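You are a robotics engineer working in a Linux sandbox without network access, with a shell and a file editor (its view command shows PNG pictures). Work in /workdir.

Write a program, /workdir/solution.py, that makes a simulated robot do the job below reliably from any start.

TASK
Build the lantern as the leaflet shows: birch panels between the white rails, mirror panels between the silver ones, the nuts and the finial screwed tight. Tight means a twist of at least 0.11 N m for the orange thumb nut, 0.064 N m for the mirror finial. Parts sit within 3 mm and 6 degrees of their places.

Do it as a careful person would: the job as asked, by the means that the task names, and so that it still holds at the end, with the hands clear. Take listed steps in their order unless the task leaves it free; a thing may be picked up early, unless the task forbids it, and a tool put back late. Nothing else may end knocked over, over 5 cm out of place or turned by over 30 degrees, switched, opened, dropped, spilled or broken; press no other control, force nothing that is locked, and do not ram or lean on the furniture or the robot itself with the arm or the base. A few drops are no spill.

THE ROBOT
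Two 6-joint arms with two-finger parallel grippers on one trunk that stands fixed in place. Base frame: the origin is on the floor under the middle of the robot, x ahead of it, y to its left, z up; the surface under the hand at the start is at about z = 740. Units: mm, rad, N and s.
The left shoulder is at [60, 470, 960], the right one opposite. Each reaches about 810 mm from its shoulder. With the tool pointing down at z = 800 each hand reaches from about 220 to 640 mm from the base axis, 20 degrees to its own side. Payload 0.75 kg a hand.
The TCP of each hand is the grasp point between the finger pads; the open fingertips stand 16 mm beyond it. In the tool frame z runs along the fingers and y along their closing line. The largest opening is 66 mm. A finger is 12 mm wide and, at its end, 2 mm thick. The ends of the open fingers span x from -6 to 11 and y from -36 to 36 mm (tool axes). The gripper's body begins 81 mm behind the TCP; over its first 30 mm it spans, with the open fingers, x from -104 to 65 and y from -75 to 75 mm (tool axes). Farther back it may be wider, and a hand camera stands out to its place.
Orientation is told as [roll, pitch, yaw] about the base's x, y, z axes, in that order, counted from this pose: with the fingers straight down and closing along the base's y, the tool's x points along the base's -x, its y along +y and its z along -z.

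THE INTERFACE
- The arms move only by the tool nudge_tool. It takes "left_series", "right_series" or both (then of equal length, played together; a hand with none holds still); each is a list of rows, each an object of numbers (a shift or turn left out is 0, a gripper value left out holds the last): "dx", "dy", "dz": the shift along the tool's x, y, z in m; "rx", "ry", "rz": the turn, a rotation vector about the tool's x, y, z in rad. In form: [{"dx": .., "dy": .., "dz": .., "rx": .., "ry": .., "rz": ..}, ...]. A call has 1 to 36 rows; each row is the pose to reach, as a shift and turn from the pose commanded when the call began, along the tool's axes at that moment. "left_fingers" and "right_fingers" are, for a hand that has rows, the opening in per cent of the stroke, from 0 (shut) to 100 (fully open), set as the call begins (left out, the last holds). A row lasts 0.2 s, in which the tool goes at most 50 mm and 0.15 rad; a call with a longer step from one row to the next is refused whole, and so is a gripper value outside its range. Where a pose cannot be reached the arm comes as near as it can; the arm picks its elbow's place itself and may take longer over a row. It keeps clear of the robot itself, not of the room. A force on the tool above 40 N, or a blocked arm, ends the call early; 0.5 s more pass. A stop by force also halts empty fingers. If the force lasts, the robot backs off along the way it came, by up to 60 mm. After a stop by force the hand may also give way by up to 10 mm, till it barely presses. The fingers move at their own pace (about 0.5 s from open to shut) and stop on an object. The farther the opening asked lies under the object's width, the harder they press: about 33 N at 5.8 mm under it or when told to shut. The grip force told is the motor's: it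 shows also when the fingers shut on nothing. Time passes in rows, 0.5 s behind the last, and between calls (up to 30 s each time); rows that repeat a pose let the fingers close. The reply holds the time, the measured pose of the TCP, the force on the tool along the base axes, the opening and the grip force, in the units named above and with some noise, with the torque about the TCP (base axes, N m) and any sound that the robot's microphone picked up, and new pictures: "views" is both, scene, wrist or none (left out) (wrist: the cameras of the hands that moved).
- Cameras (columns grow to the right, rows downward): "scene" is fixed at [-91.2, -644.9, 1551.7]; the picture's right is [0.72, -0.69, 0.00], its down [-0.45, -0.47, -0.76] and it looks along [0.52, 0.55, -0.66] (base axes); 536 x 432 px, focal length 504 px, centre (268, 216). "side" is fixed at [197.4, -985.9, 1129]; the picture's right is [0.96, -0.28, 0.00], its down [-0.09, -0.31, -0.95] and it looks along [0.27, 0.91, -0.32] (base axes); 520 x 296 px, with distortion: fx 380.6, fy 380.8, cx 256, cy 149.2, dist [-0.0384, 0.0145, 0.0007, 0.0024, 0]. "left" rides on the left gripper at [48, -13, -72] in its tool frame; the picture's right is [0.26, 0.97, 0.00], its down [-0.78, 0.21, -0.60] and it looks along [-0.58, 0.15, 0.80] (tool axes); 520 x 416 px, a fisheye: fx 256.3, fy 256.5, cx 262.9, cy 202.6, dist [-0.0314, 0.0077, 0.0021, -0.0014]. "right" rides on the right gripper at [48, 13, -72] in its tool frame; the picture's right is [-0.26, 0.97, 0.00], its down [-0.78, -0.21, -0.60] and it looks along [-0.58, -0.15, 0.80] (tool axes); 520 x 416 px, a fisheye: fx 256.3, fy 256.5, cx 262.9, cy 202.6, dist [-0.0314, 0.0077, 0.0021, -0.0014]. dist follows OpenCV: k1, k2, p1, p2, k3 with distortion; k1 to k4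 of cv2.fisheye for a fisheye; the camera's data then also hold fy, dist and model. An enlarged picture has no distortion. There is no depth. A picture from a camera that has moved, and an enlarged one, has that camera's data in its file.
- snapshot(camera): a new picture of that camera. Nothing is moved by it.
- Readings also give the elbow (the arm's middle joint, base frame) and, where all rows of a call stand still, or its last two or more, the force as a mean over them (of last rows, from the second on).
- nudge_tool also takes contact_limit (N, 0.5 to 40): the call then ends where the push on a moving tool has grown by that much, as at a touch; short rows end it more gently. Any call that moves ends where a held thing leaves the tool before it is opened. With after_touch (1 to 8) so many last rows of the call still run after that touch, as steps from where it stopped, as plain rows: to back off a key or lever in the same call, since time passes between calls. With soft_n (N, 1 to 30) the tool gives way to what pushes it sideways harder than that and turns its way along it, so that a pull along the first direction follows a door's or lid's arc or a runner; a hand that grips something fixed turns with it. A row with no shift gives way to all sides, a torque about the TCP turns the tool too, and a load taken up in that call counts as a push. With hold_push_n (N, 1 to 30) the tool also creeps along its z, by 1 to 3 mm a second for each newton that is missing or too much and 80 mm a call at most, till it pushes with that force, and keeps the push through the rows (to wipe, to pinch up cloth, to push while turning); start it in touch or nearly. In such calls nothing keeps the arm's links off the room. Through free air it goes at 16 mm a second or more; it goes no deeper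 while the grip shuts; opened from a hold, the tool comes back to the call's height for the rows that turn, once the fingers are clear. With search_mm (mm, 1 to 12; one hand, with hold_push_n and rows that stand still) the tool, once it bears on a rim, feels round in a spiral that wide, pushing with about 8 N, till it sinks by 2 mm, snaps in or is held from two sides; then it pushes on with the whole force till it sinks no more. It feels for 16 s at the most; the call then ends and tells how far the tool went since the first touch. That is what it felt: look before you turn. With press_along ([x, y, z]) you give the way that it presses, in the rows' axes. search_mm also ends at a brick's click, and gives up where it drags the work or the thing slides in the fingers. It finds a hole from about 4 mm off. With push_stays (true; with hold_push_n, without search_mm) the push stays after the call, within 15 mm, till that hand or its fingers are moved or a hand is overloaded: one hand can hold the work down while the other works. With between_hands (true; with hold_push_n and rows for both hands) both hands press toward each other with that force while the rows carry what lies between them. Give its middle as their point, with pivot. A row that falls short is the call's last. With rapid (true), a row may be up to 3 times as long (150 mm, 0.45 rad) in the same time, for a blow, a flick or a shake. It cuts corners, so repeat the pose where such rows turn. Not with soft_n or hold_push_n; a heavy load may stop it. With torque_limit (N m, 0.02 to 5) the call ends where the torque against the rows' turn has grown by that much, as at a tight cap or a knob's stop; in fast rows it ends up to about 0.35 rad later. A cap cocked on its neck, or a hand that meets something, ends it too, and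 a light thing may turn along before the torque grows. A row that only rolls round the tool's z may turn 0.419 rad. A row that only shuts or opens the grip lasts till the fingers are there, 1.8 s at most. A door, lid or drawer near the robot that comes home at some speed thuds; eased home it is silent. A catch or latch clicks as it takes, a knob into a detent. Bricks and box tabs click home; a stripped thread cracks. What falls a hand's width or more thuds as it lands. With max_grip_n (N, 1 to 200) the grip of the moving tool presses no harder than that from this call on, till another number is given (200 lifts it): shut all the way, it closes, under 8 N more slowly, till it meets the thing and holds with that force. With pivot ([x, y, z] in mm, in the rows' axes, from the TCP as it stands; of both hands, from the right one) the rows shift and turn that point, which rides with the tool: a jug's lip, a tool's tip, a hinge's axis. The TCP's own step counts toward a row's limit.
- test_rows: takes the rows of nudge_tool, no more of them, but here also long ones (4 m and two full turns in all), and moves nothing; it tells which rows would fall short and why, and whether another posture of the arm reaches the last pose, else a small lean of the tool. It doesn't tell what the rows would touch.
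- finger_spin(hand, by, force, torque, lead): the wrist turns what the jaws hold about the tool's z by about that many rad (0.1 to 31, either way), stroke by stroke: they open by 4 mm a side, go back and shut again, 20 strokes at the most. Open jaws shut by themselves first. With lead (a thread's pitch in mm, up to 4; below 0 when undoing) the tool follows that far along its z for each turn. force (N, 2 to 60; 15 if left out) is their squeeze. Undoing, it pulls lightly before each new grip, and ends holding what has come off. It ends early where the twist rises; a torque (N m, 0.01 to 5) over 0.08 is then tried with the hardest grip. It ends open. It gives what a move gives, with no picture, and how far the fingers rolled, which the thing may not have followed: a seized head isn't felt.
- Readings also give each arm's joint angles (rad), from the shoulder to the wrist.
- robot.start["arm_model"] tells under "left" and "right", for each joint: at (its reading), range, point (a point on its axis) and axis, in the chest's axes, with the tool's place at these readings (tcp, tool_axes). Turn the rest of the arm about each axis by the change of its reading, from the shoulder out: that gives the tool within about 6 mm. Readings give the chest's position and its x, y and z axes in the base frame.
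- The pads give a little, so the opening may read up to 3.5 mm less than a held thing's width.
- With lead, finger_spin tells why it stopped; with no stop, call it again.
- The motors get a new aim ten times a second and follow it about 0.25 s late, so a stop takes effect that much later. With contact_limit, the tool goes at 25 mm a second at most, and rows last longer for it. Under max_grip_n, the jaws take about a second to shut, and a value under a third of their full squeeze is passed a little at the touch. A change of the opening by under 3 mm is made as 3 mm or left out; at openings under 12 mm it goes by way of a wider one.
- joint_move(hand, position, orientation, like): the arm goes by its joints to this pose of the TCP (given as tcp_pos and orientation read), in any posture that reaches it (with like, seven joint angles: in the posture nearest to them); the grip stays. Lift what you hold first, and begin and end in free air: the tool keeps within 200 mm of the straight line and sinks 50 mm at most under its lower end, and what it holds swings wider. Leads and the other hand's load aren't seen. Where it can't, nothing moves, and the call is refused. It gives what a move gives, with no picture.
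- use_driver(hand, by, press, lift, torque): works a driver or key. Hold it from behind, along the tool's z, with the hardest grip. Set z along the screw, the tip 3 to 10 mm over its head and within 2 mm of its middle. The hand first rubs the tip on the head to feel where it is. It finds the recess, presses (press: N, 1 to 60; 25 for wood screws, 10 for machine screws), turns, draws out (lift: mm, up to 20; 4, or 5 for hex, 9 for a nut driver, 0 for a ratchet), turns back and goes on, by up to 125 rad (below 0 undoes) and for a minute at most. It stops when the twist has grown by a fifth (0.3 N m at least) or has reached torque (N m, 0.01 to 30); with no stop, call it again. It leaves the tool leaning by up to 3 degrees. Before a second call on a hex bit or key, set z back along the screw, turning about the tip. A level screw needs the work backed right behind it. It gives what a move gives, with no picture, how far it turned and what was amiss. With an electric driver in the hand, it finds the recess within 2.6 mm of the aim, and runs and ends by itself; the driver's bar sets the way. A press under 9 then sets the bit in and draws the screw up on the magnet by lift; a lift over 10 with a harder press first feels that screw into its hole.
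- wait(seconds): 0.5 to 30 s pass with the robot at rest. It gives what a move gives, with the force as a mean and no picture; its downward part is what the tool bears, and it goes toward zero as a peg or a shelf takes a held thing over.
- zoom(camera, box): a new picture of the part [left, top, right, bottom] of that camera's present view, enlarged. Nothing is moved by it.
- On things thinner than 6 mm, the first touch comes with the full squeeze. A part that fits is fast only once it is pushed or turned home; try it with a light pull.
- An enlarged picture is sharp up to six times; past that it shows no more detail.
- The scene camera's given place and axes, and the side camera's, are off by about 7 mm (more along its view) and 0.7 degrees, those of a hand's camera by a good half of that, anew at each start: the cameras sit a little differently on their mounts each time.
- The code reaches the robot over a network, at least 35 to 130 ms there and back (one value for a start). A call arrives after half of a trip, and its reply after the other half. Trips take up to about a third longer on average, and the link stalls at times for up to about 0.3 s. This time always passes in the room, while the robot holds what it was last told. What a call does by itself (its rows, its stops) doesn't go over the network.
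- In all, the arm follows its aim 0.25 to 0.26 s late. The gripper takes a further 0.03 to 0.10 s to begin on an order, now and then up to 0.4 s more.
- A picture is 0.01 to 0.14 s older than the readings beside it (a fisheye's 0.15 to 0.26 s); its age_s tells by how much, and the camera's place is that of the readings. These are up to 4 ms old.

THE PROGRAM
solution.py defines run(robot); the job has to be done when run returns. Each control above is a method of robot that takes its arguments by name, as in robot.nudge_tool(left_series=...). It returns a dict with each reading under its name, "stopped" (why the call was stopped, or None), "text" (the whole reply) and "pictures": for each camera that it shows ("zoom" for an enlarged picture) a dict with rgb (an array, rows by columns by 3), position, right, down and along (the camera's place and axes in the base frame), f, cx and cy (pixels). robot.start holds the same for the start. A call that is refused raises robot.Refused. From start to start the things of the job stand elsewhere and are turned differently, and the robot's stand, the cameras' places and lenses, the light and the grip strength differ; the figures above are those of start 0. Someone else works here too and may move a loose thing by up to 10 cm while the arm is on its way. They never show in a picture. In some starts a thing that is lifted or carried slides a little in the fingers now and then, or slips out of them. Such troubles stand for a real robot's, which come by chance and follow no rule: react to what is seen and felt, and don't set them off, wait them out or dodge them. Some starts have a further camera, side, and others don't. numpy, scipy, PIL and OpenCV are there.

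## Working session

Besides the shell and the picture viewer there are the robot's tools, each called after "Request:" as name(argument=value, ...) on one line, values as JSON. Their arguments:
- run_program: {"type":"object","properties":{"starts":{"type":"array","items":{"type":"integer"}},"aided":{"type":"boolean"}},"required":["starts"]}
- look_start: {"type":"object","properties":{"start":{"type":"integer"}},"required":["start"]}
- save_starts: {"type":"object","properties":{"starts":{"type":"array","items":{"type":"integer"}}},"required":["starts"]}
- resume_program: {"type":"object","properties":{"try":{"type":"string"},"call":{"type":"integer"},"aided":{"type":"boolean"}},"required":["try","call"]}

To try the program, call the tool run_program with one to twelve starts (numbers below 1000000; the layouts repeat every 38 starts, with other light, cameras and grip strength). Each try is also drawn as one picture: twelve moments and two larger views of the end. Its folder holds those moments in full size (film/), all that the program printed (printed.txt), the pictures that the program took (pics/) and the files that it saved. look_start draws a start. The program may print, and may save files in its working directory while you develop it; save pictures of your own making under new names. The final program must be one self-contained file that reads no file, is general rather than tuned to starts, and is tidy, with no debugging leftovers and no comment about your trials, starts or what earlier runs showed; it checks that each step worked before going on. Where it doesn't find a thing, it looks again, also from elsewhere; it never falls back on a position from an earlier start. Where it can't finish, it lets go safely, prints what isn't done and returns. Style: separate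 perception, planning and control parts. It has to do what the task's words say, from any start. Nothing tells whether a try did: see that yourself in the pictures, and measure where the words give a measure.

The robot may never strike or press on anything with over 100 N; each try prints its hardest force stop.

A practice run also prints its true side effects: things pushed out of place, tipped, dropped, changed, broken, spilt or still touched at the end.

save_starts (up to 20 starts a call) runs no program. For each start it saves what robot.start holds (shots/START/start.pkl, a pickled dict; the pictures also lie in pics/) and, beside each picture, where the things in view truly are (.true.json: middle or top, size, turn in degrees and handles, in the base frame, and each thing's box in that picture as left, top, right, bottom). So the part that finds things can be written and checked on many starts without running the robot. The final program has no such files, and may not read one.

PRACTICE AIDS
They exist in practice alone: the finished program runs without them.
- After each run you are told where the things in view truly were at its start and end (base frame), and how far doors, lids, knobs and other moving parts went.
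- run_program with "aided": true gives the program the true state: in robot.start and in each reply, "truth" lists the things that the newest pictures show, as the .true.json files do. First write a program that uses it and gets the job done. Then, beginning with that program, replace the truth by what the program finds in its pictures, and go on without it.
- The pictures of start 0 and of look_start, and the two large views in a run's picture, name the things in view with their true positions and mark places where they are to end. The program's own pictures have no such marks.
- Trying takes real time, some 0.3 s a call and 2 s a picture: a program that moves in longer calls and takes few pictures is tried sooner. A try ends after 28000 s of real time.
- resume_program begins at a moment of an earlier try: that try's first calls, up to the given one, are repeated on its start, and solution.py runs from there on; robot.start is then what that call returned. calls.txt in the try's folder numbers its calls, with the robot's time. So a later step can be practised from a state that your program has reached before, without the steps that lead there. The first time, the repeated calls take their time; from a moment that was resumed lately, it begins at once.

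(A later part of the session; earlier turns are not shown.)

```bash
cd /workdir && cat src/n_look.py src/g_finding.py
```

```text
# ======================================================================
# The job: looking for parts and at them
# ======================================================================

class Lookout(Bench):
    """Finds the parts, and measures them on the mat, in the hand and in their places."""

    SURVEY = {"right": ((-110, -30), (-110, -200), (-110, -380), (90, -380), (90, -200), (90, -30)),
              "left": ((-110, 30), (-110, 200), (-110, 350), (90, 350), (90, 200), (90, 30))}
    TABLE = box((-220, 200), (-490, 430), (0,))
    OFF_TABLE = box((-900, -235), (-900, 900), (-50, 200))

    def missing(self):
        things = self.world.things + [arm.load.thing for arm in self.arms.values() if arm.load]
        return Counter(KIT) - Counter(thing.kind for thing in things)

    def look_over(self, arm, spots, distance, swing=0.):
        views = []
        for spot in spots:
            q = look_posture(arm.room(alone=True), spot, distance, swing, -5 * DEG)
            if q is not None:
                self.go(arm, q, opening=STROKE, rest=1)
                views.append(arm.wide_view())
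                self.anchor(views[-1])
        return views

    def take_stock(self, views, region, fallen):
        """Strikes out the loose parts that the views show to be gone, and adds those that they show in a region."""
        views, world = [self.renewed(view) for view in views], self.world
        for thing in [thing for kind in KIT for thing in world.loose(kind)]:
            among = [view.among(world.solids([thing])) for view in views]
            result = fit_resting(thing.kind, thing.pose, among, 2., rests_flat(thing.kind, thing.pose))
            note("still", thing.kind.name, result.match, result.count) if result.match < 0.5 and result.count else None
            if result.count > 100 and result.match < 0.3:
                world.things.remove(thing)
        keep("stock", views=views, region=region, wanted=self.missing(), things=world.things, root=self.calibration.root, truth=Dev.truth)
        levels = FALL_LEVELS + (FRAME_TOP,) * len(world.placed(FRAME)) if fallen else None
        among = [view.among(world.solids()) for view in views]
        taken = Solids.join([world.solids(), Solids.of([world.from_robot(self.OFF_TABLE)])])
        for kind, pose in find_things(among, region, self.missing(), taken, levels):
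            world.things.append(Thing(kind, pose))
            if kind in PANELS and on_mat(pose):
                world.things.append(Thing(HOLDER, pose))
        note("missing", {kind.name: count for kind, count in self.missing().items()})

    def survey(self, views=(), fallen=True):
        """Looks over the whole table, again from elsewhere while something is missing."""
        views = list(views)
        for distance, swing, offset in ((340, 0, 0), (270, 25, 45), (290, -25, -45)):
            for side, arm in self.arms.items():
                spots = [self.world.from_robot((ahead + offset / 2, aside + offset, 0)) for ahead, aside in self.SURVEY[side]]
                views += self.look_over(arm, spots, distance, swing * DEG)
            self.take_stock(views[-16:], self.world.from_robot(self.TABLE), fallen)
            if not self.missing():
                break

    def search(self, place):
        """Looks round a place for what is missing."""
        arm = min(self.arms.values(), key=lambda arm: np.linalg.norm(place - self.calibration.shoulder(arm.side)))
        spots = corners(4, 80., 0.) + [*place[:2], 0]
        self.take_stock(self.look_over(arm, spots, 280.), box((-160, 160), (-160, 160), (0,)) + place, fallen=True)

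    def check_on(self, arm, thing):
        """Measures a loose part with the camera of the hand that is about to take it."""
        kind = thing.kind
        view = arm.close_view(apply(thing.pose, kind.skin * [1.1, 1.1, 1])).among(self.world.solids([thing]))
        result = fit_seen(kind, thing.pose, view)
        note("seen", kind.name, result.match, result.worst, result.count, tw(inverse(thing.pose) @ result.pose))
        keep("seen", views=[view], kind=kind, pose=result.pose, guess=thing.pose)
        if result.match < 0.45 or result.worst < 0.2 or result.count < 20:
            raise Lost(thing, "the %s isn't where it was" % kind.name)
        thing.pose = levelled(result.pose) if upright(result.pose) else result.pose

    def close_views(self, thing):
        """Both cameras' enlarged views of a part. At the lantern they take that in too, and are anchored on it."""
        points, views = apply(thing.pose, thing.kind.skin * [1.2, 1.2, 1.1]), []
        if in_lantern(thing.pose):
            points = np.vstack([points] + [other.solids.points for other in self.world.placed()])
            self.calibration.allow_slip()
        for arm in self.arms.values():
            view = arm.close_view(points)
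            if in_lantern(thing.pose):
                self.anchor(view, thing)
            views.append(view.among(self.world.solids([thing])))
        return views

    def check_load(self, arm):
        """Measures how a part sits in a hand."""
        thing = arm.load.thing
        thing.pose = arm.held
        views = self.close_views(thing)
        result = fit_held(thing.kind, arm.tool, arm.load.in_hand, views)
        note("held", thing.kind.name, result.match, result.count, result.pose[:3, 3] - arm.held[:3, 3], tw(inverse(arm.held) @ result.pose)[3:], np.sqrt(np.diag(result.cov))[:3])
        keep("held", views=views, kind=thing.kind, pose=result.pose, guess=arm.held, tool=arm.tool)
        if result.match > 0.4 and result.count > 15:
            arm.load = arm.load._replace(in_hand=inverse(arm.tool) @ result.pose)

    def check_place(self, thing):
        """Measures a part that has been let go. Returns its pose, or None if it isn't about where it should be."""
        views = self.close_views(thing)
        result = fit_placed(thing.kind, thing.pose, views)
        note("placed", thing.kind.name, result.match, result.count, tw(inverse(thing.pose) @ result.pose), np.sqrt(np.diag(result.cov))[:3])
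        keep("placed", views=views, kind=thing.kind, pose=result.pose, guess=thing.pose)
        return result.pose if result.match > 0.45 and result.count > 15 else None


# ======================================================================
# Perception: finding things
# ======================================================================

# The mat, the table beside it, and two heights for what has fallen on something.
FALL_LEVELS = (0., -10., 7., 15.)


def upright(pose):
    return pose[2, 2] > 0.999


def on_mat(pose):
    return upright(pose) and abs(pose[2, 3]) < 2.5


def rests_flat(kind, pose):
    """Whether a part stands or lies flat on the mat."""
    return np.abs(pose[2, :3]).max() > 0.999 and abs(apply(pose, kind.skin)[:, 2].min()) < 2.5


def may_overhang(kind):
    """Whether a part is so wide that it may lie aslant over the mat's edge."""
    return kind.radius > 40


def overhead(view, height, xs, ys):
    """A view redrawn as a map of a level plane, x along the rows, and where that map is valid."""
    size = len(ys), len(xs)
    xs, ys = (cv2.resize(axis[None], (len(axis) // 4, 1))[0] for axis in (xs, ys))
    points = np.stack(np.broadcast_arrays(xs[:, None], ys[None, :], float(height)), -1)
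    pixels = view.pixels(apply(inverse(view.pose), points))
    seen = view.sees(points.reshape(-1, 3)).reshape(points.shape[:2])
    return view.sample(cv2.resize(pixels, size)), cv2.resize(cv2.erode(seen.astype(np.uint8), None), size) > 0


def base_candidates(view, level):
    """Poses at which the base's bright rails and ring seem to lie, the likeliest first."""
    step = 1.5
    grid = np.arange(-300, 300, step)
    xs, ys = grid + view.eye[0], grid + view.eye[1]
    colours, valid = overhead(view, level + RAIL_TOP, xs, ys)
    ridges = cv2.morphologyEx(colours.min(2), cv2.MORPH_TOPHAT, np.ones((7, 7), np.uint8)) * valid
    ridges = cv2.GaussianBlur(np.sqrt(ridges), (0, 0), 1.)
    mean, square = (cv2.blur(image, (97, 97))[48:-48, 48:-48] for image in (ridges, ridges ** 2))
    contrast = np.sqrt(np.maximum(square - mean ** 2, 0) + 1)
    x, y = np.mgrid[-48:49, -48:49] * step
    found = []
    for scale, yaw in itertools.product((0.88, 0.94, 1., 1.06, 1.12), np.arange(-30, 30, 6) * DEG):
        radius, angle = np.hypot(x, y) / scale, (np.arctan2(y, x) - yaw + 30 * DEG) % (60 * DEG) - 30 * DEG
        out, along = radius * np.cos(angle), np.abs(radius * np.sin(angle))
        shape = (radius > RING[0]) & (radius < RING[1])
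        for near, far in RAILS:
            shape |= (out > near) & (out < far) & (along < RAIL_HALF)
        shape = cv2.GaussianBlur(shape.astype(np.float32), (0, 0), 1.)
        scores = cv2.matchTemplate(ridges, shape / shape.std(), cv2.TM_CCOEFF) / contrast
        row, column = np.unravel_index(scores.argmax(), scores.shape)
        middle = np.array([xs[row + 48], ys[column + 48], level + RAIL_TOP])
        found.append((scores.max(), shift(*view.eye + (middle - view.eye) / scale - [0, 0, RAIL_TOP]) @ turn_z(yaw)))
    return [pose for _, pose in sorted(found, key=lambda entry: -entry[0])[:4]]


def find_base(view, level):
    """The base's pose in a view whose camera pose is only roughly known; None if it isn't seen."""
    fits = [fit(BARE_BASE, pose, spread((2, 2, 8), (5, 5, 3)), [view]) for pose in base_candidates(view, level)]
    best = max(fits, key=lambda result: result.match * result.count)
    best = fit(BARE_BASE, best.pose, spread((1, 1, 4), 2), [view])
    return best.pose if best.match > 0.5 and best.count > 150 else None


def long_rods_swapped(views):
    """Whether the long rods stand where the model has the short ones."""
    evidence = np.zeros(2)
    for view, rod in itertools.product(views, range(6)):
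        edges = flanks(view.eye, **rod_outline(rod, ROD_TOPS[1] + 6, ROD_TOPS[0] - 2))
        edges = edges[view.sees(edges[:, :3])]
        if len(edges):
            appeal = Trace(view, np.eye(4), edges, np.zeros((6, 6)), 8.).appeal(2.)
            evidence[rod % 2] += appeal[:, appeal.shape[1] // 2].sum()
    return evidence[1] > evidence[0]


def white_sides(views):
    """The three sides with white rails: their flanks are light, the silver ones mirror the dark plate."""
    shades = [[], []]
    for view, side in itertools.product(views, range(6)):
        eye = apply(turn_z(-side * 60 * DEG), view.eye)
        face, out = (RAILS[1, 1], 1) if eye[0] > SLOT else (RAILS[0, 0], -1)
        if abs(eye[0] - face) > 0.3 * eye[2]:
            spots = box([face + 0.5 * out], np.linspace(-15, 15, 7), [(PLATE_TOP + RAIL_TOP) / 2])
            shades[side % 2] += list(view.colours(apply(turn_z(side * 60 * DEG), spots)).mean(1))
    return list(range(int(np.median(shades[1]) > np.median(shades[0])), 6, 2))


def find_mount(side, pictures):
    """How a hand's camera sits, from the open fingers' outline in several of its pictures."""
    still = dict(pictures[0], rgb=np.mean([picture["rgb"] for picture in pictures], axis=0))
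    view = View(still, camera_mount(side), np.zeros((6, 6)))
    outline = Model([], [finger_edges(STROKE)])
    fits = [fit(outline, shift(z=depth), spread((4, 3, 3), 0.5), [view]) for depth in (-9, -3, 3, 9)]
    best = fit(outline, max(fits, key=lambda result: result.match).pose, spread(1.5, 0.5), [view])
    if best.match < 0.6:
        return None
    mount = inverse(best.pose) @ view.pose
    return mount, adjoint(mount).T @ best.information @ adjoint(mount)


def edge_maps(views, height, xs, ys):
    """The edges at a height, as the views agree on them: maps of their direction and of twice it."""
    maps, cover = np.zeros((4, len(xs), len(ys)), np.float32), 0.3
    for view in views:
        colours, valid = overhead(view, height, xs, ys)
        along_x, along_y = (cv2.Sobel(np.sqrt(colours), cv2.CV_32F, *order) / 10 for order in ((0, 1), (1, 0)))
        steepness = (view.eye[2] - height) / np.sqrt((xs[:, None] - view.eye[0]) ** 2 + (ys - view.eye[1]) ** 2 + 1e4)
        weight = (valid * np.minimum(steepness, 1.5) ** 2).astype(np.float32)
        xx, yy, xy = (np.einsum("ijk,ijk->ij", *pair) for pair in
                      ((along_x, along_x), (along_y, along_y), (along_x, along_y)))
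        size = xx + yy + 0.25
        maps[:2] += np.array([along_x @ [1, 1, 1], along_y @ [1, 1, 1]]) * (weight / np.sqrt(3 * size))
        maps[2:] += np.array([xx - yy, 2 * xy]) * (weight / size)
        cover = cover + weight
    return maps / cover


def outline_scores(maps, outline, step):
    """How well an outline lies on the maps' edges with its origin at each spot."""
    half = int(np.abs(outline[:, :2]).max() / step) + 2
    cells = np.rint(outline[:, :2] / step).astype(int).T + half
    outward, shade = np.arctan2(outline[:, 7], outline[:, 6]), outline[:, 9]
    wanted = np.array([-shade * np.cos(outward), -shade * np.sin(outward),
                       (shade == 0) * np.cos(2 * outward), (shade == 0) * np.sin(2 * outward)])
    kernels = np.zeros((4, 2 * half + 1, 2 * half + 1), np.float32)
    np.add.at(kernels, (slice(None), *cells), wanted / len(outline))
    return sum(cv2.filter2D(plane, -1, kernel, borderType=cv2.BORDER_CONSTANT)
               for plane, kernel in zip(maps, kernels) if kernel.any())


def candidates(rest, level, views, region, count):
    """Spots within the bounds of some points at which a part may rest, with scores, the best first."""
    radius = np.hypot(*rest.outline[:, :2].T).max()
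    step = 1.25 if radius < 40 else 2.
    xs, ys = (np.arange(low - radius, high + radius, step) for low, high in zip(region.min(0)[:2], region.max(0)[:2]))
    maps = edge_maps(views, level + rest.outline[0, 2], xs, ys)
    best, best_yaw = np.full(maps.shape[1:], -1., np.float32), np.zeros(maps.shape[1:], np.float32)
    for yaw in np.arange(0, 2 * np.pi / rest.folds, 2 * step / radius) if rest.folds else [0.]:
        scores = outline_scores(maps, moved(rest.outline, turn_z(yaw)), step)
        best_yaw[scores > best] = yaw
        best = np.maximum(best, scores)
    cells = zip(*np.nonzero((best == maximum_filter(best, 17)) & (best > 0.2)))
    return [(best[row, column], shift(xs[row], ys[column], level) @ turn_z(best_yaw[row, column]))
            for row, column in sorted(cells, key=lambda cell: -best[cell])[:count]]


def resting_cov(kind, pose, doubt, flat):
    """How far a resting part may be off a pose: by `doubt` mm aside and, unless it rests `flat`, up and aslant."""
    points = apply(pose, kind.skin)
    low, high = points.min(0), points.max(0)
    rise, tilt = (0.6, 0.3) if flat else (3., 3.)
    cov = spread((doubt, doubt, rise), (tilt, tilt, 2 * doubt / (high - low)[:2].max() / DEG))
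    return carry(inverse(pose) @ shift(*(low + high)[:2] / 2, low[2]), cov)


def fit_resting(kind, guess, views, doubt, flat):
    """Fits a resting part to the three nearest of the views that have it in sight."""
    points = apply(guess, kind.lasting[:, :3])
    near = sorted(views, key=lambda view: np.linalg.norm(view.eye - points.mean(0)))
    near = list(itertools.islice((view for view in near if view.sees(points).mean() > 0.7), 3))
    return fit(kind, guess, resting_cov(kind, guess, doubt, flat), near)


def find_parts(kind, views, region, count, levels):
    """Likely poses of parts of a kind, each with a merit between 0 and 2.

    A part stands on the mat, unless levels are given to which it may have fallen.
    """
    found = []
    for rest, level in itertools.product(kind.rests, levels) if levels else [(kind.rests[0], 0.)]:
        for score, spot in candidates(rest, level, views, region, count + 2 if levels else 3 * count + 3):
            result = fit_resting(kind, spot @ rest.pose, views, 1.5, flat=level <= 0)
            if may_overhang(kind) and result.match < 0.7:
                result = better(result, fit_resting(kind, spot @ rest.pose, views, 2., flat=False))
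            note('cand', kind.name, level, rest.pose[2, 2], score, result.match, result.worst, result.pose[:3, 3]) if levels and score + result.match > .8 else None
            if result.match > 0.42 and (result.worst > 0.3 or not levels):
                spot = result.pose @ inverse(rest.pose)
                pose = levelled(spot, level) @ rest.pose if level <= 0 and upright(spot) else result.pose
                found.append((score + result.match - 0.1 * (level != 0), pose))
    return found


def whiteness(panel, views):
    """The share of a panel's faces that looks white: much of a birch panel's, little of a mirror's."""
    shares = []
    for view in views:
        eye = apply(inverse(panel), view.eye)
        spots = box([2.5 * np.sign(eye[0])], np.linspace(-18, 18, 7), np.linspace(30, 85, 8))
        colours = view.colours(apply(panel, spots))
        if abs(eye[0]) > 0.12 * np.linalg.norm(eye) and len(colours) > 20:
            shares.append(((colours.min(1) > 0.8 * colours.max(1)) & (colours.min(1) > 70)).mean())
    return np.median(shares) if shares else 0.3


def panel_seen(pose, views, wanted):
    """The kind of a panel. One that lies may mirror the white ceiling, so it is what is still wanted."""
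    if not upright(pose) and not (wanted[BIRCH] and wanted[MIRROR]):
        return BIRCH if wanted[BIRCH] else MIRROR
    return BIRCH if whiteness(pose, views) > 0.6 else MIRROR


def find_things(views, region, wanted, known, levels):
    """The parts in a region, as pairs of kind and pose: at most the wanted numbers.

    They are taken by their merit, and none may run into another or into the known solids. The finial
    needs less merit, as its sides mirror the mat.
    """
    counts = Counter()
    for kind, count in wanted.items():
        counts[BIRCH if kind in PANELS else kind] += count
    found = [(merit, kind, pose) for kind, count in counts.items()
             for merit, pose in find_parts(kind, views, region, count, levels)]
    things, left = [], Counter(wanted)
    for merit, kind, pose in sorted(found, key=lambda entry: -entry[0]):
        if kind in PANELS:
            kind = panel_seen(pose, views, left)
        note("found", kind.name, merit, pose[:3, 3], pose[2, 2], left[kind], known.distance(apply(pose, kind.skin)).min())
        clear = known.distance(apply(pose, kind.skin)).min() > (-3.5 if levels else -1)
        if clear and left[kind] > 0 and merit > (0.88 if kind is FINIAL else 1.05):
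            things.append((kind, pose))
            known = Solids.join([known, Solids.of([apply(pose, kind.skin)])])
            left[kind] -= 1
    return things


def fit_seen(kind, guess, view):
    """Fits a resting part as one camera sees it: the camera's own error goes into the part's pose."""
    exact = copy.copy(view)
    exact.cov = spread(0.05, 0.02)
    own = carry(inverse(guess) @ view.pose, view.cov)
    result = fit(kind, guess, own + resting_cov(kind, guess, 3., rests_flat(kind, guess)), [exact])
    if result.match < 0.7:
        cov = own + resting_cov(kind, guess, 3., rests_flat(kind, guess) and not may_overhang(kind))
        result = fit_again(result, kind, [shift(*aside) @ guess for aside in corners(6, 6., 0.)], cov, [exact])
    return result


def fit_held(kind, tool, in_hand, views):
    """Fits a part that a hand holds; it may have slid down in the fingers."""
    guess, pads = tool @ in_hand, inverse(in_hand) @ shift(*PAD)
    result = fit(kind, guess, carry(pads, spread((1.8, 0.8, 1.8), (1.5, 2.5, 1.5))), views)
    slid = [shift(z=-drop) @ guess for drop in (-5, 0, 6, 12, 18)]
    return fit_again(result, kind, slid, carry(pads, spread((3, 1, 3), (1.5, 5, 1.5))), views)


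def fit_placed(kind, guess, views):
    """Fits a part that was put in a place; it may have stuck higher up."""
    cov = spread((1, 1, 2), 1.5)
    result = fit(kind, guess, cov, views)
    if result.match < 0.7:
        result = fit_again(result, kind, [shift(z=rise) @ guess for rise in (0, 5, 10, 15)], 3 * cov, views)
    return result
```

```bash
cd /workdir && cat src/h_world.py src/i_grasps.py
```

```text
# ======================================================================
# Planning: what stands where, and free ways through it
# ======================================================================

class Trouble(Exception):
    """A step didn't work."""


class Hopeless(Exception):
    """The job can't be finished."""


class Blocked(Trouble):
    """An arm has no free way."""


class Lost(Trouble):
    """A part isn't where it was thought to be."""

    def __init__(self, thing, text):
        super().__init__(text)
        self.thing = thing


class Thing:
    """Something on the table. It is `placed` once it is a part of the lantern."""

    def __init__(self, kind, pose, placed=False):
        self.kind, self.pose, self.placed = kind, pose, placed

    @property
    def skin(self):
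        return apply(self.pose, self.kind.skin)

    @property
    def solids(self):
        return self.kind.solids.at(self.pose)


Load = namedtuple("Load", "thing in_hand grasp")
Hand = namedtuple("Hand", "side q opening load")


class World:
    """The things on the table, and how much room they and the other arm leave a hand."""

    LEAFLET_FOOT, LEAFLET_LEAN = 205., 0.3
    ARM_RADIUS = 40.
    CLUTTER, OVER_ALL = 14., 140.
    MAT_NEAR = -160.

    def __init__(self, calibration):
        self.calibration = calibration
        self.things = [Thing(BASE, np.eye(4), placed=True)]

    def from_robot(self, points):
        """Points given from the middle of the base along the robot's axes: ahead, aside and up."""
        return np.asarray(points, float) @ self.calibration.root[:3, :3].T

    def loose(self, kind):
        return [thing for thing in self.things if thing.kind is kind and not thing.placed]

    def placed(self, kind=None):
        return [thing for thing in self.things if thing.placed and kind in (None, thing.kind)]

    def solids(self, without=()):
        return Solids.join([thing.solids for thing in self.things if thing not in without])

    def arm_points(self, hand):
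        """Points on a hand and what it holds, and points along the middle of its arm."""
        tool = self.calibration.tool(hand.side, hand.q)
        joints = apply(self.calibration.root, chain(hand.side, hand.q)[1])
        skin = [apply(tool, hand_skin(hand.side, hand.opening))]
        if hand.load:
            skin.append(apply(tool @ hand.load.in_hand, hand.load.thing.kind.skin))
        return np.vstack(skin), np.vstack([np.linspace(joints[1], joints[2], 8), np.linspace(joints[2], joints[3], 10)])

    def room(self, side, others=(), without=()):
        return Room(self, side, others, without)


class Room:
    """Tells for one hand how far it, and what it holds, would be from everything else."""

    FAR = 30.
    PALM_MARGIN, OTHER_ARM_MARGIN = 5., 20.

    def __init__(self, world, side, others, without):
        self.world, self.side, self.calibration = world, side, world.calibration
        self.points = np.vstack([thing.skin for thing in world.things if thing not in without]
                                + [apply(self.calibration.root, BODY_SKIN)])
        self.others = [world.arm_points(hand) for hand in others]
        self.ahead = self.calibration.root[:3, 0]

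    def readings(self, tool):
        """The joints' readings for a pose of the tool; None unless they are well within range."""
        q = self.calibration.readings(self.side, tool)
        return q if q is not None and (q > JOINT_LOW).all() and (q < JOINT_HIGH).all() else None

    def _distance(self, solids, points):
        low, high = solids.points.min(0) - self.FAR, solids.points.max(0) + self.FAR
        points = points[((points > low) & (points < high)).all(1)]
        return solids.distance(points).min() if len(points) else self.FAR

    def clearance(self, tool, opening, load=None, low=False):
        """The least gap round the hand at a pose. If `low`, the fingers may come down to the mat."""
        palm, front = PALM[self.side].grown(self.PALM_MARGIN).at(tool), fingers(opening).at(tool)
        if load:
            front = Solids.join([front, load.thing.kind.solids.at(tool @ load.in_hand)])
        solids = Solids.join([palm, front])
        behind = solids.points @ self.ahead - World.LEAFLET_LEAN * solids.points[:, 2]
        gaps = [self.FAR, palm.points[:, 2].min() - World.CLUTTER, World.LEAFLET_FOOT - behind.max(),
                self._distance(solids, self.points)]
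        if not low:
            gaps.append(front.points[:, 2].min() - World.CLUTTER)
        return min(gaps + self._gaps_to_others(solids))

    def _gaps_to_others(self, solids):
        return [gap_ for skin, links in self.others for gap_ in
                (solids.distance(links).min() - World.ARM_RADIUS - self.OTHER_ARM_MARGIN,
                 self._distance(solids.grown(self.OTHER_ARM_MARGIN / 2), skin))]

    def crowded(self, tool):
        """Whether the other arm would be too near with the hand at a pose."""
        return min(self._gaps_to_others(hand_solids(self.side, STROKE).at(tool))) < 15

    def climb(self, q, opening, load):
        """Postures straight up from one, till the hand and its load are over all or the reach ends."""
        tool = self.calibration.tool(self.side, q)
        lowest = self.world.arm_points(Hand(self.side, q, opening, load))[0][:, 2].min()
        path = [q]
        for rise in np.arange(15, World.OVER_ALL - lowest + 15, 15):
            higher = self.readings(shift(z=rise) @ tool)
            if higher is None or np.abs(higher - path[-1]).max() > 0.2:
                break
            path.append(higher)
        return path

    def route(self, start, end, opening, load=None, margin=18.):
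        """A way between two postures: straight up, across in joint space, and straight down.

        The middle is lifted at the shoulder where it has to be.
        """
        def gap_at(q):
            return self.clearance(self.calibration.tool(self.side, q), opening, load)

        def free(a, b):
            size, done = np.abs(b - a) @ LEVERS, 0.
            gap_a, gap_b = (gap_at(q) if any(q is end for end in ends) else margin + 2 for q in (a, b))
            while done < size:
                room = gap_at(a + (b - a) * done / size)
                if room < min(margin, gap_a - 2 + 0.1 * done, gap_b - 2 + 0.1 * (size - done)):
                    return False
                done += max(12., 1.3 * room)
            return True

        def exits(q):
            path = self.climb(q, opening, load)
            least = min(margin, gap_at(q)) - 2
            path = path[:1] + list(itertools.takewhile(lambda higher: gap_at(higher) > least, path[1:]))
            return [path, path[:1]] if len(path) > 1 else [path]

        ends = [start, end]
        if np.abs(end - start) @ LEVERS < 150 and free(start, end):
            return [end]
        lifts = (0., 0.12, 0.25, 0.4, 0.6)
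        for up, down in itertools.product(exits(start), exits(end)):
            ends = [up[-1], down[-1]]
            for extra in sorted(itertools.product(lifts, lifts), key=sum):
                a, b = (q - [0, lift, 0, 0, 0, 0] if lift else q for q, lift in zip(ends, extra))
                if free(a, b) and free(ends[0], a) and free(b, ends[1]):
                    return up[1:] + [a, b] + down[::-1]
        return None


def camera_aimed(side, target, distance, orientation):
    """The tool's pose at which the camera has a target well clear of the fingers."""
    ray = np.array([-0.29, -0.12 * SIGN[side], 0.95])
    return shift(*target) @ orientation @ shift(*-(camera_mount(side)[:3, 3] + distance * ray))


def bearing_from(room, target):
    """The azimuth in which a hand's shoulder has a place."""
    return heading(np.asarray(target) - room.calibration.shoulder(room.side))


def look_posture(room, target, distance, swing=0., tilt=0., roll=0.):
    """A free posture for looking at a place, as near as may be to the one wished for; or None."""
    changes = itertools.product((0, 25, -25, 50, -50), (0, 8, -8, 16, 24, 32, 40, 50), (0, 40, 90))
    for aside, lower, back in sorted(changes, key=lambda c: abs(c[0]) / 2 + abs(c[1]) + c[2] / 4):
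        orientation = lean(bearing_from(room, target) + swing + aside * DEG, tilt + lower * DEG, roll)
        tool = camera_aimed(room.side, target, distance + back, orientation)
        q = room.readings(tool)
        if q is not None and room.clearance(tool, STROKE) > 20:
            return q
    return None


def watch_posture(room, points, blockers, across):
    """A free posture whose camera has the points well in sight, looking across another line of sight."""
    target, options = points.mean(0), []
    for swing, tilt, distance in itertools.product(range(-60, 61, 20), (15, 30, 42, 52), (190, 230, 290)):
        tool = camera_aimed(room.side, target, distance, lean(bearing_from(room, target) + swing * DEG, tilt * DEG))
        q = room.readings(tool)
        if q is not None:
            options.append((watch_merit(tool @ camera_mount(room.side), points, blockers, across) - abs(swing) / 200,
                            tool, q))
    for merit, tool, q in sorted(options, key=lambda option: -option[0]):
        if room.clearance(tool, STROKE) > 18:
            return merit, q
    return None


def watch_merit(camera, points, blockers, across):
    ray = points.mean(0) - camera[:3, 3]
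    distance = np.linalg.norm(ray)
    return 4 * (~blockers.hide(camera[:3, 3], points)).mean() - 1.5 * (ray @ across / distance) ** 2 - distance / 200


# ======================================================================
# Planning: which hand takes a part, and how
# ======================================================================

# How a hand stands at a place: the part's pose and the tool's, the open fingers' width and, on a
# thread, the angle through which it can turn from there.
Stance = namedtuple("Stance", "cost side grasp pose tool opening sweep", defaults=[0.])
Move = namedtuple("Move", "cost thing take place put")
# By how much the open fingers are wider than the part, and the least gap that they leave to anything.
Leeway = namedtuple("Leeway", "play gap")

TO_TAKE, TO_TAKE_WEDGED = Leeway(18., 2.), Leeway(8., -3.)
TO_LEAVE, TO_LEAVE_AS_HELD = Leeway(10., 0.8), Leeway(10., -1.)
WORST_COST, DETOUR_COST = 24., 2.
SWEEP_STEP, LEAST_SWEEP = 10 * DEG, 40 * DEG


def along(pose, aside, up):
    """The shift that takes a part from its place to a point of the way out."""
    return shift(*aside * pose[:3, 0] + [0, 0, up])


def strain(q):
    """How awkward a posture is: stretched out, twisted, or with the wrist nearly straight."""
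    beyond = np.maximum(0, [q[1] - 1.13, q[1] - 1.205, 0.95 - q[2], 0.6 - q[4], abs(q[3]), abs(q[5])])
    return beyond @ [20, 100, 3, 4, 0.4, 0.15]


def least_gap(room, tools, opening, enough):
    """The least gap round the hand along straight lines through some poses."""
    least = np.inf
    for start, end in zip(tools, tools[1:]):
        done, length = 0., gap(start, end)[0]
        while least >= enough and done < length:
            here = room.clearance(blend(start, end, done / length), opening, low=True)
            least, done = min(least, here), done + max(5., 1.5 * here)
    return least


def plain_stances(room, place, grasp, opening):
    """The stances at a place that the arm can reach."""
    for turn, skew, drop in itertools.product(place.turns, place.skews, place.drops):
        pose = shift(z=drop) @ place.pose @ turn
        tool = pose @ grasp.tool @ shift(*PAD) @ turn_x(skew) @ shift(*-PAD)
        low = room.readings(tool)
        high = None if low is None else room.readings(along(pose, *place.way[-1]) @ tool)
        if high is not None and np.abs(high - low).max() < 1.:
            yield Stance(max(strain(low), strain(high)) + abs(skew) * 12 + drop / 3, room.side, grasp, pose, tool, opening)


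def sweeping_stances(room, place, grasp):
    """The stances on a thread from which the hand can turn clockwise through a free sweep."""
    kind, count = place.kind, round(2 * np.pi / SWEEP_STEP)
    opening = 2 * kind.radius + TO_LEAVE.play + 2
    poses = [place.pose @ turn_z(-step * SWEEP_STEP) for step in range(count)]
    postures = []
    for tool in (pose @ grasp.tool for pose in poses):
        q, high = room.readings(tool), room.readings(shift(z=place.way[-1][1]) @ tool)
        good = q is not None and high is not None and q[1] < 1.18 and q[2] > 0.55 and q[4] > 0.35 and abs(q[5]) < 2.75
        postures.append(q if good and room.clearance(shift(z=2) @ tool, opening, low=True) > 2.5 else None)
    joined = [a is not None and b is not None and np.abs(a - b).max() < 0.5
              for a, b in zip(postures, postures[1:] + postures[:1])]
    period = round(count / kind.folds) if kind.folds else 1
    for first in (step for step in range(count) if joined[step] and not joined[step - 1]):
        steps = (joined * 2).index(False, first) - first
        pose, sweep = poses[(first + steps % period // 2) % count], (steps - steps % period) * SWEEP_STEP
        if sweep >= LEAST_SWEEP:
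            yield Stance(3 / sweep, room.side, grasp, pose, pose @ grasp.tool, opening, sweep)


def stance(room, place, grasp, leeway, limit=np.inf):
    """The best way to stand at a place with a grasp, at a cost under a limit; None if there is none."""
    if place.kind.thread and place.mouth:
        options = sweeping_stances(room, place, grasp)
    else:
        options = plain_stances(room, place, grasp, min(grasp.width + leeway.play, STROKE))
    best = None
    for option in sorted(options, key=lambda option: option.cost):
        if option.cost >= limit:
            break
        tool = option.tool
        least = least_gap(room, [tool, shift(z=place.way[-1][1]) @ tool], option.opening, leeway.gap)
        if least >= leeway.gap and len(place.way) > 1:
            tools = [tool] + [along(option.pose, *step) @ tool for step in place.way]
            least = min(least, least_gap(room, tools, grasp.width, leeway.gap))
        cost = option.cost + max(0., 7 - least) * 0.15 + max(0., 2 - least)
        if least >= leeway.gap and cost < limit:
            best, limit = option._replace(cost=cost), cost
    return best


def plan_move(rooms, starts, place, leeway, limit):
    """The easiest way for one hand to carry a part to a place; `starts` maps parts to their places."""
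    best = None
    for grasp, room in itertools.product(place.kind.grasps, rooms):
        if grasp.cost >= limit:
            break
        put = stance(room, place, grasp, TO_LEAVE, limit - grasp.cost)
        for thing, start in starts.items() if put else ():
            take = stance(room, start, grasp, leeway, 2 * (limit - grasp.cost - put.cost))
            if take:
                limit = grasp.cost + put.cost + take.cost / 2
                best = Move(limit, thing, take, place, put)
    return best


def stopovers(world, kind):
    """Free places on the mat where a part may stand till it is taken anew, those that suit both arms first."""
    solids = world.solids()
    spots = [world.from_robot((ahead, aside, 0)) for ahead in range(-135, 100, 35) for aside in range(-280, 281, 35)
             if ahead - kind.radius > World.MAT_NEAR]
    spots = [spot for spot in spots if solids.distance(np.array([spot + [0, 0, 5]]))[0] > kind.radius + 38]
    spots.sort(key=lambda spot: max(np.linalg.norm(spot - world.calibration.shoulder(side)) for side in SIDES))
    yaws = np.arange(0, 360 / kind.folds, 30) * DEG if kind.folds else [0.]
    return [Place(kind, shift(*spot) @ turn_z(yaw), kind.turns, [(0, 45)]) for spot in spots[:12:2] for yaw in yaws]


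def in_lantern(pose):
    return np.hypot(*pose[:2, 3]) < PLATE_RADIUS


def sits_in(seat, pose):
    """Whether a part at a pose is well within what its seat allows."""
    off, period = inverse(seat.pose) @ pose, 2 * np.pi / (seat.kind.folds or 360)
    yaw = (heading(off[:2, 0]) + period / 2) % period - period / 2
    return np.linalg.norm(off[:3, 3]) < 2.6 and abs(yaw) < 4.5 * DEG and off[2, 2] > np.cos(4.5 * DEG)


def way_in(place, put):
    """A part's poses on the way to its place, the place itself last."""
    return [along(put.pose, *step) @ put.pose for step in reversed(place.way)] + [put.pose]


def last_look(place, put):
    """The pose on the way in at which a part is measured: the last before it comes close to anything."""
    return way_in(place, put)[max(0, len(place.way) - 2)]


def pickup(kind, pose):
    """Where a loose part is, as a place to take it from. A panel may be taken askew from its holder."""
    turns = kind.turns if pose[2, 2] > 0.7 else kind.lying_turns
    if in_lantern(pose):
        return Place(kind, pose, turns, [(0, max(30., ROD_TOPS[0] + 5 - pose[2, 3]))])
    if kind in PANELS and on_mat(pose):
        return Place(kind, pose, turns, [(0, 36)], skews=np.array([0, -4, 4, -8, 8]) * DEG)
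    return Place(kind, pose, turns, [(0, 50)])


def plan_detour(rooms, world, starts, seat, leeway, limit):
    """The first leg of the easiest way to a seat by a stopover. Its cost is that of both legs."""
    best = None
    for stop in stopovers(world, seat.kind):
        second = plan_move(rooms, {None: stop}, seat, TO_TAKE, limit - 0.5)
        first = second and plan_move(rooms, starts, stop, leeway, limit - second.cost)
        if first:
            best = first._replace(cost=first.cost + second.cost)
            limit = best.cost - 0.5
    return best


def plan_next(world, seat):
    """Which loose part goes to a seat, and its next move: straight there if that is easy enough."""
    rooms, things = [world.room(side) for side in SIDES], world.loose(seat.kind)
    in_the_way = [thing for thing in things if in_lantern(thing.pose)]
    starts = {thing: pickup(thing.kind, thing.pose) for thing in in_the_way or things}
    for leeway in (TO_TAKE, TO_TAKE_WEDGED):
        best = plan_move(rooms, starts, seat, leeway, WORST_COST)
        if best is None or best.cost > DETOUR_COST + 1.2:
            best = plan_detour(rooms, world, starts, seat, leeway, best.cost - DETOUR_COST if best else WORST_COST) or best
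        if best:
            return best
    raise Trouble("no way to bring the %s to its place" % seat.kind.name)


def plan_put(world, side, load, places):
    """The first of some places to which a hand can bring what it holds, and its stance there."""
    room, grasp = world.room(side), load.grasp._replace(tool=inverse(load.in_hand))
    for place in places:
        put = stance(room, place, grasp, TO_LEAVE_AS_HELD)
        if put:
            return place, put
    raise Trouble("no place for the %s as it is held" % load.thing.kind.name)
```

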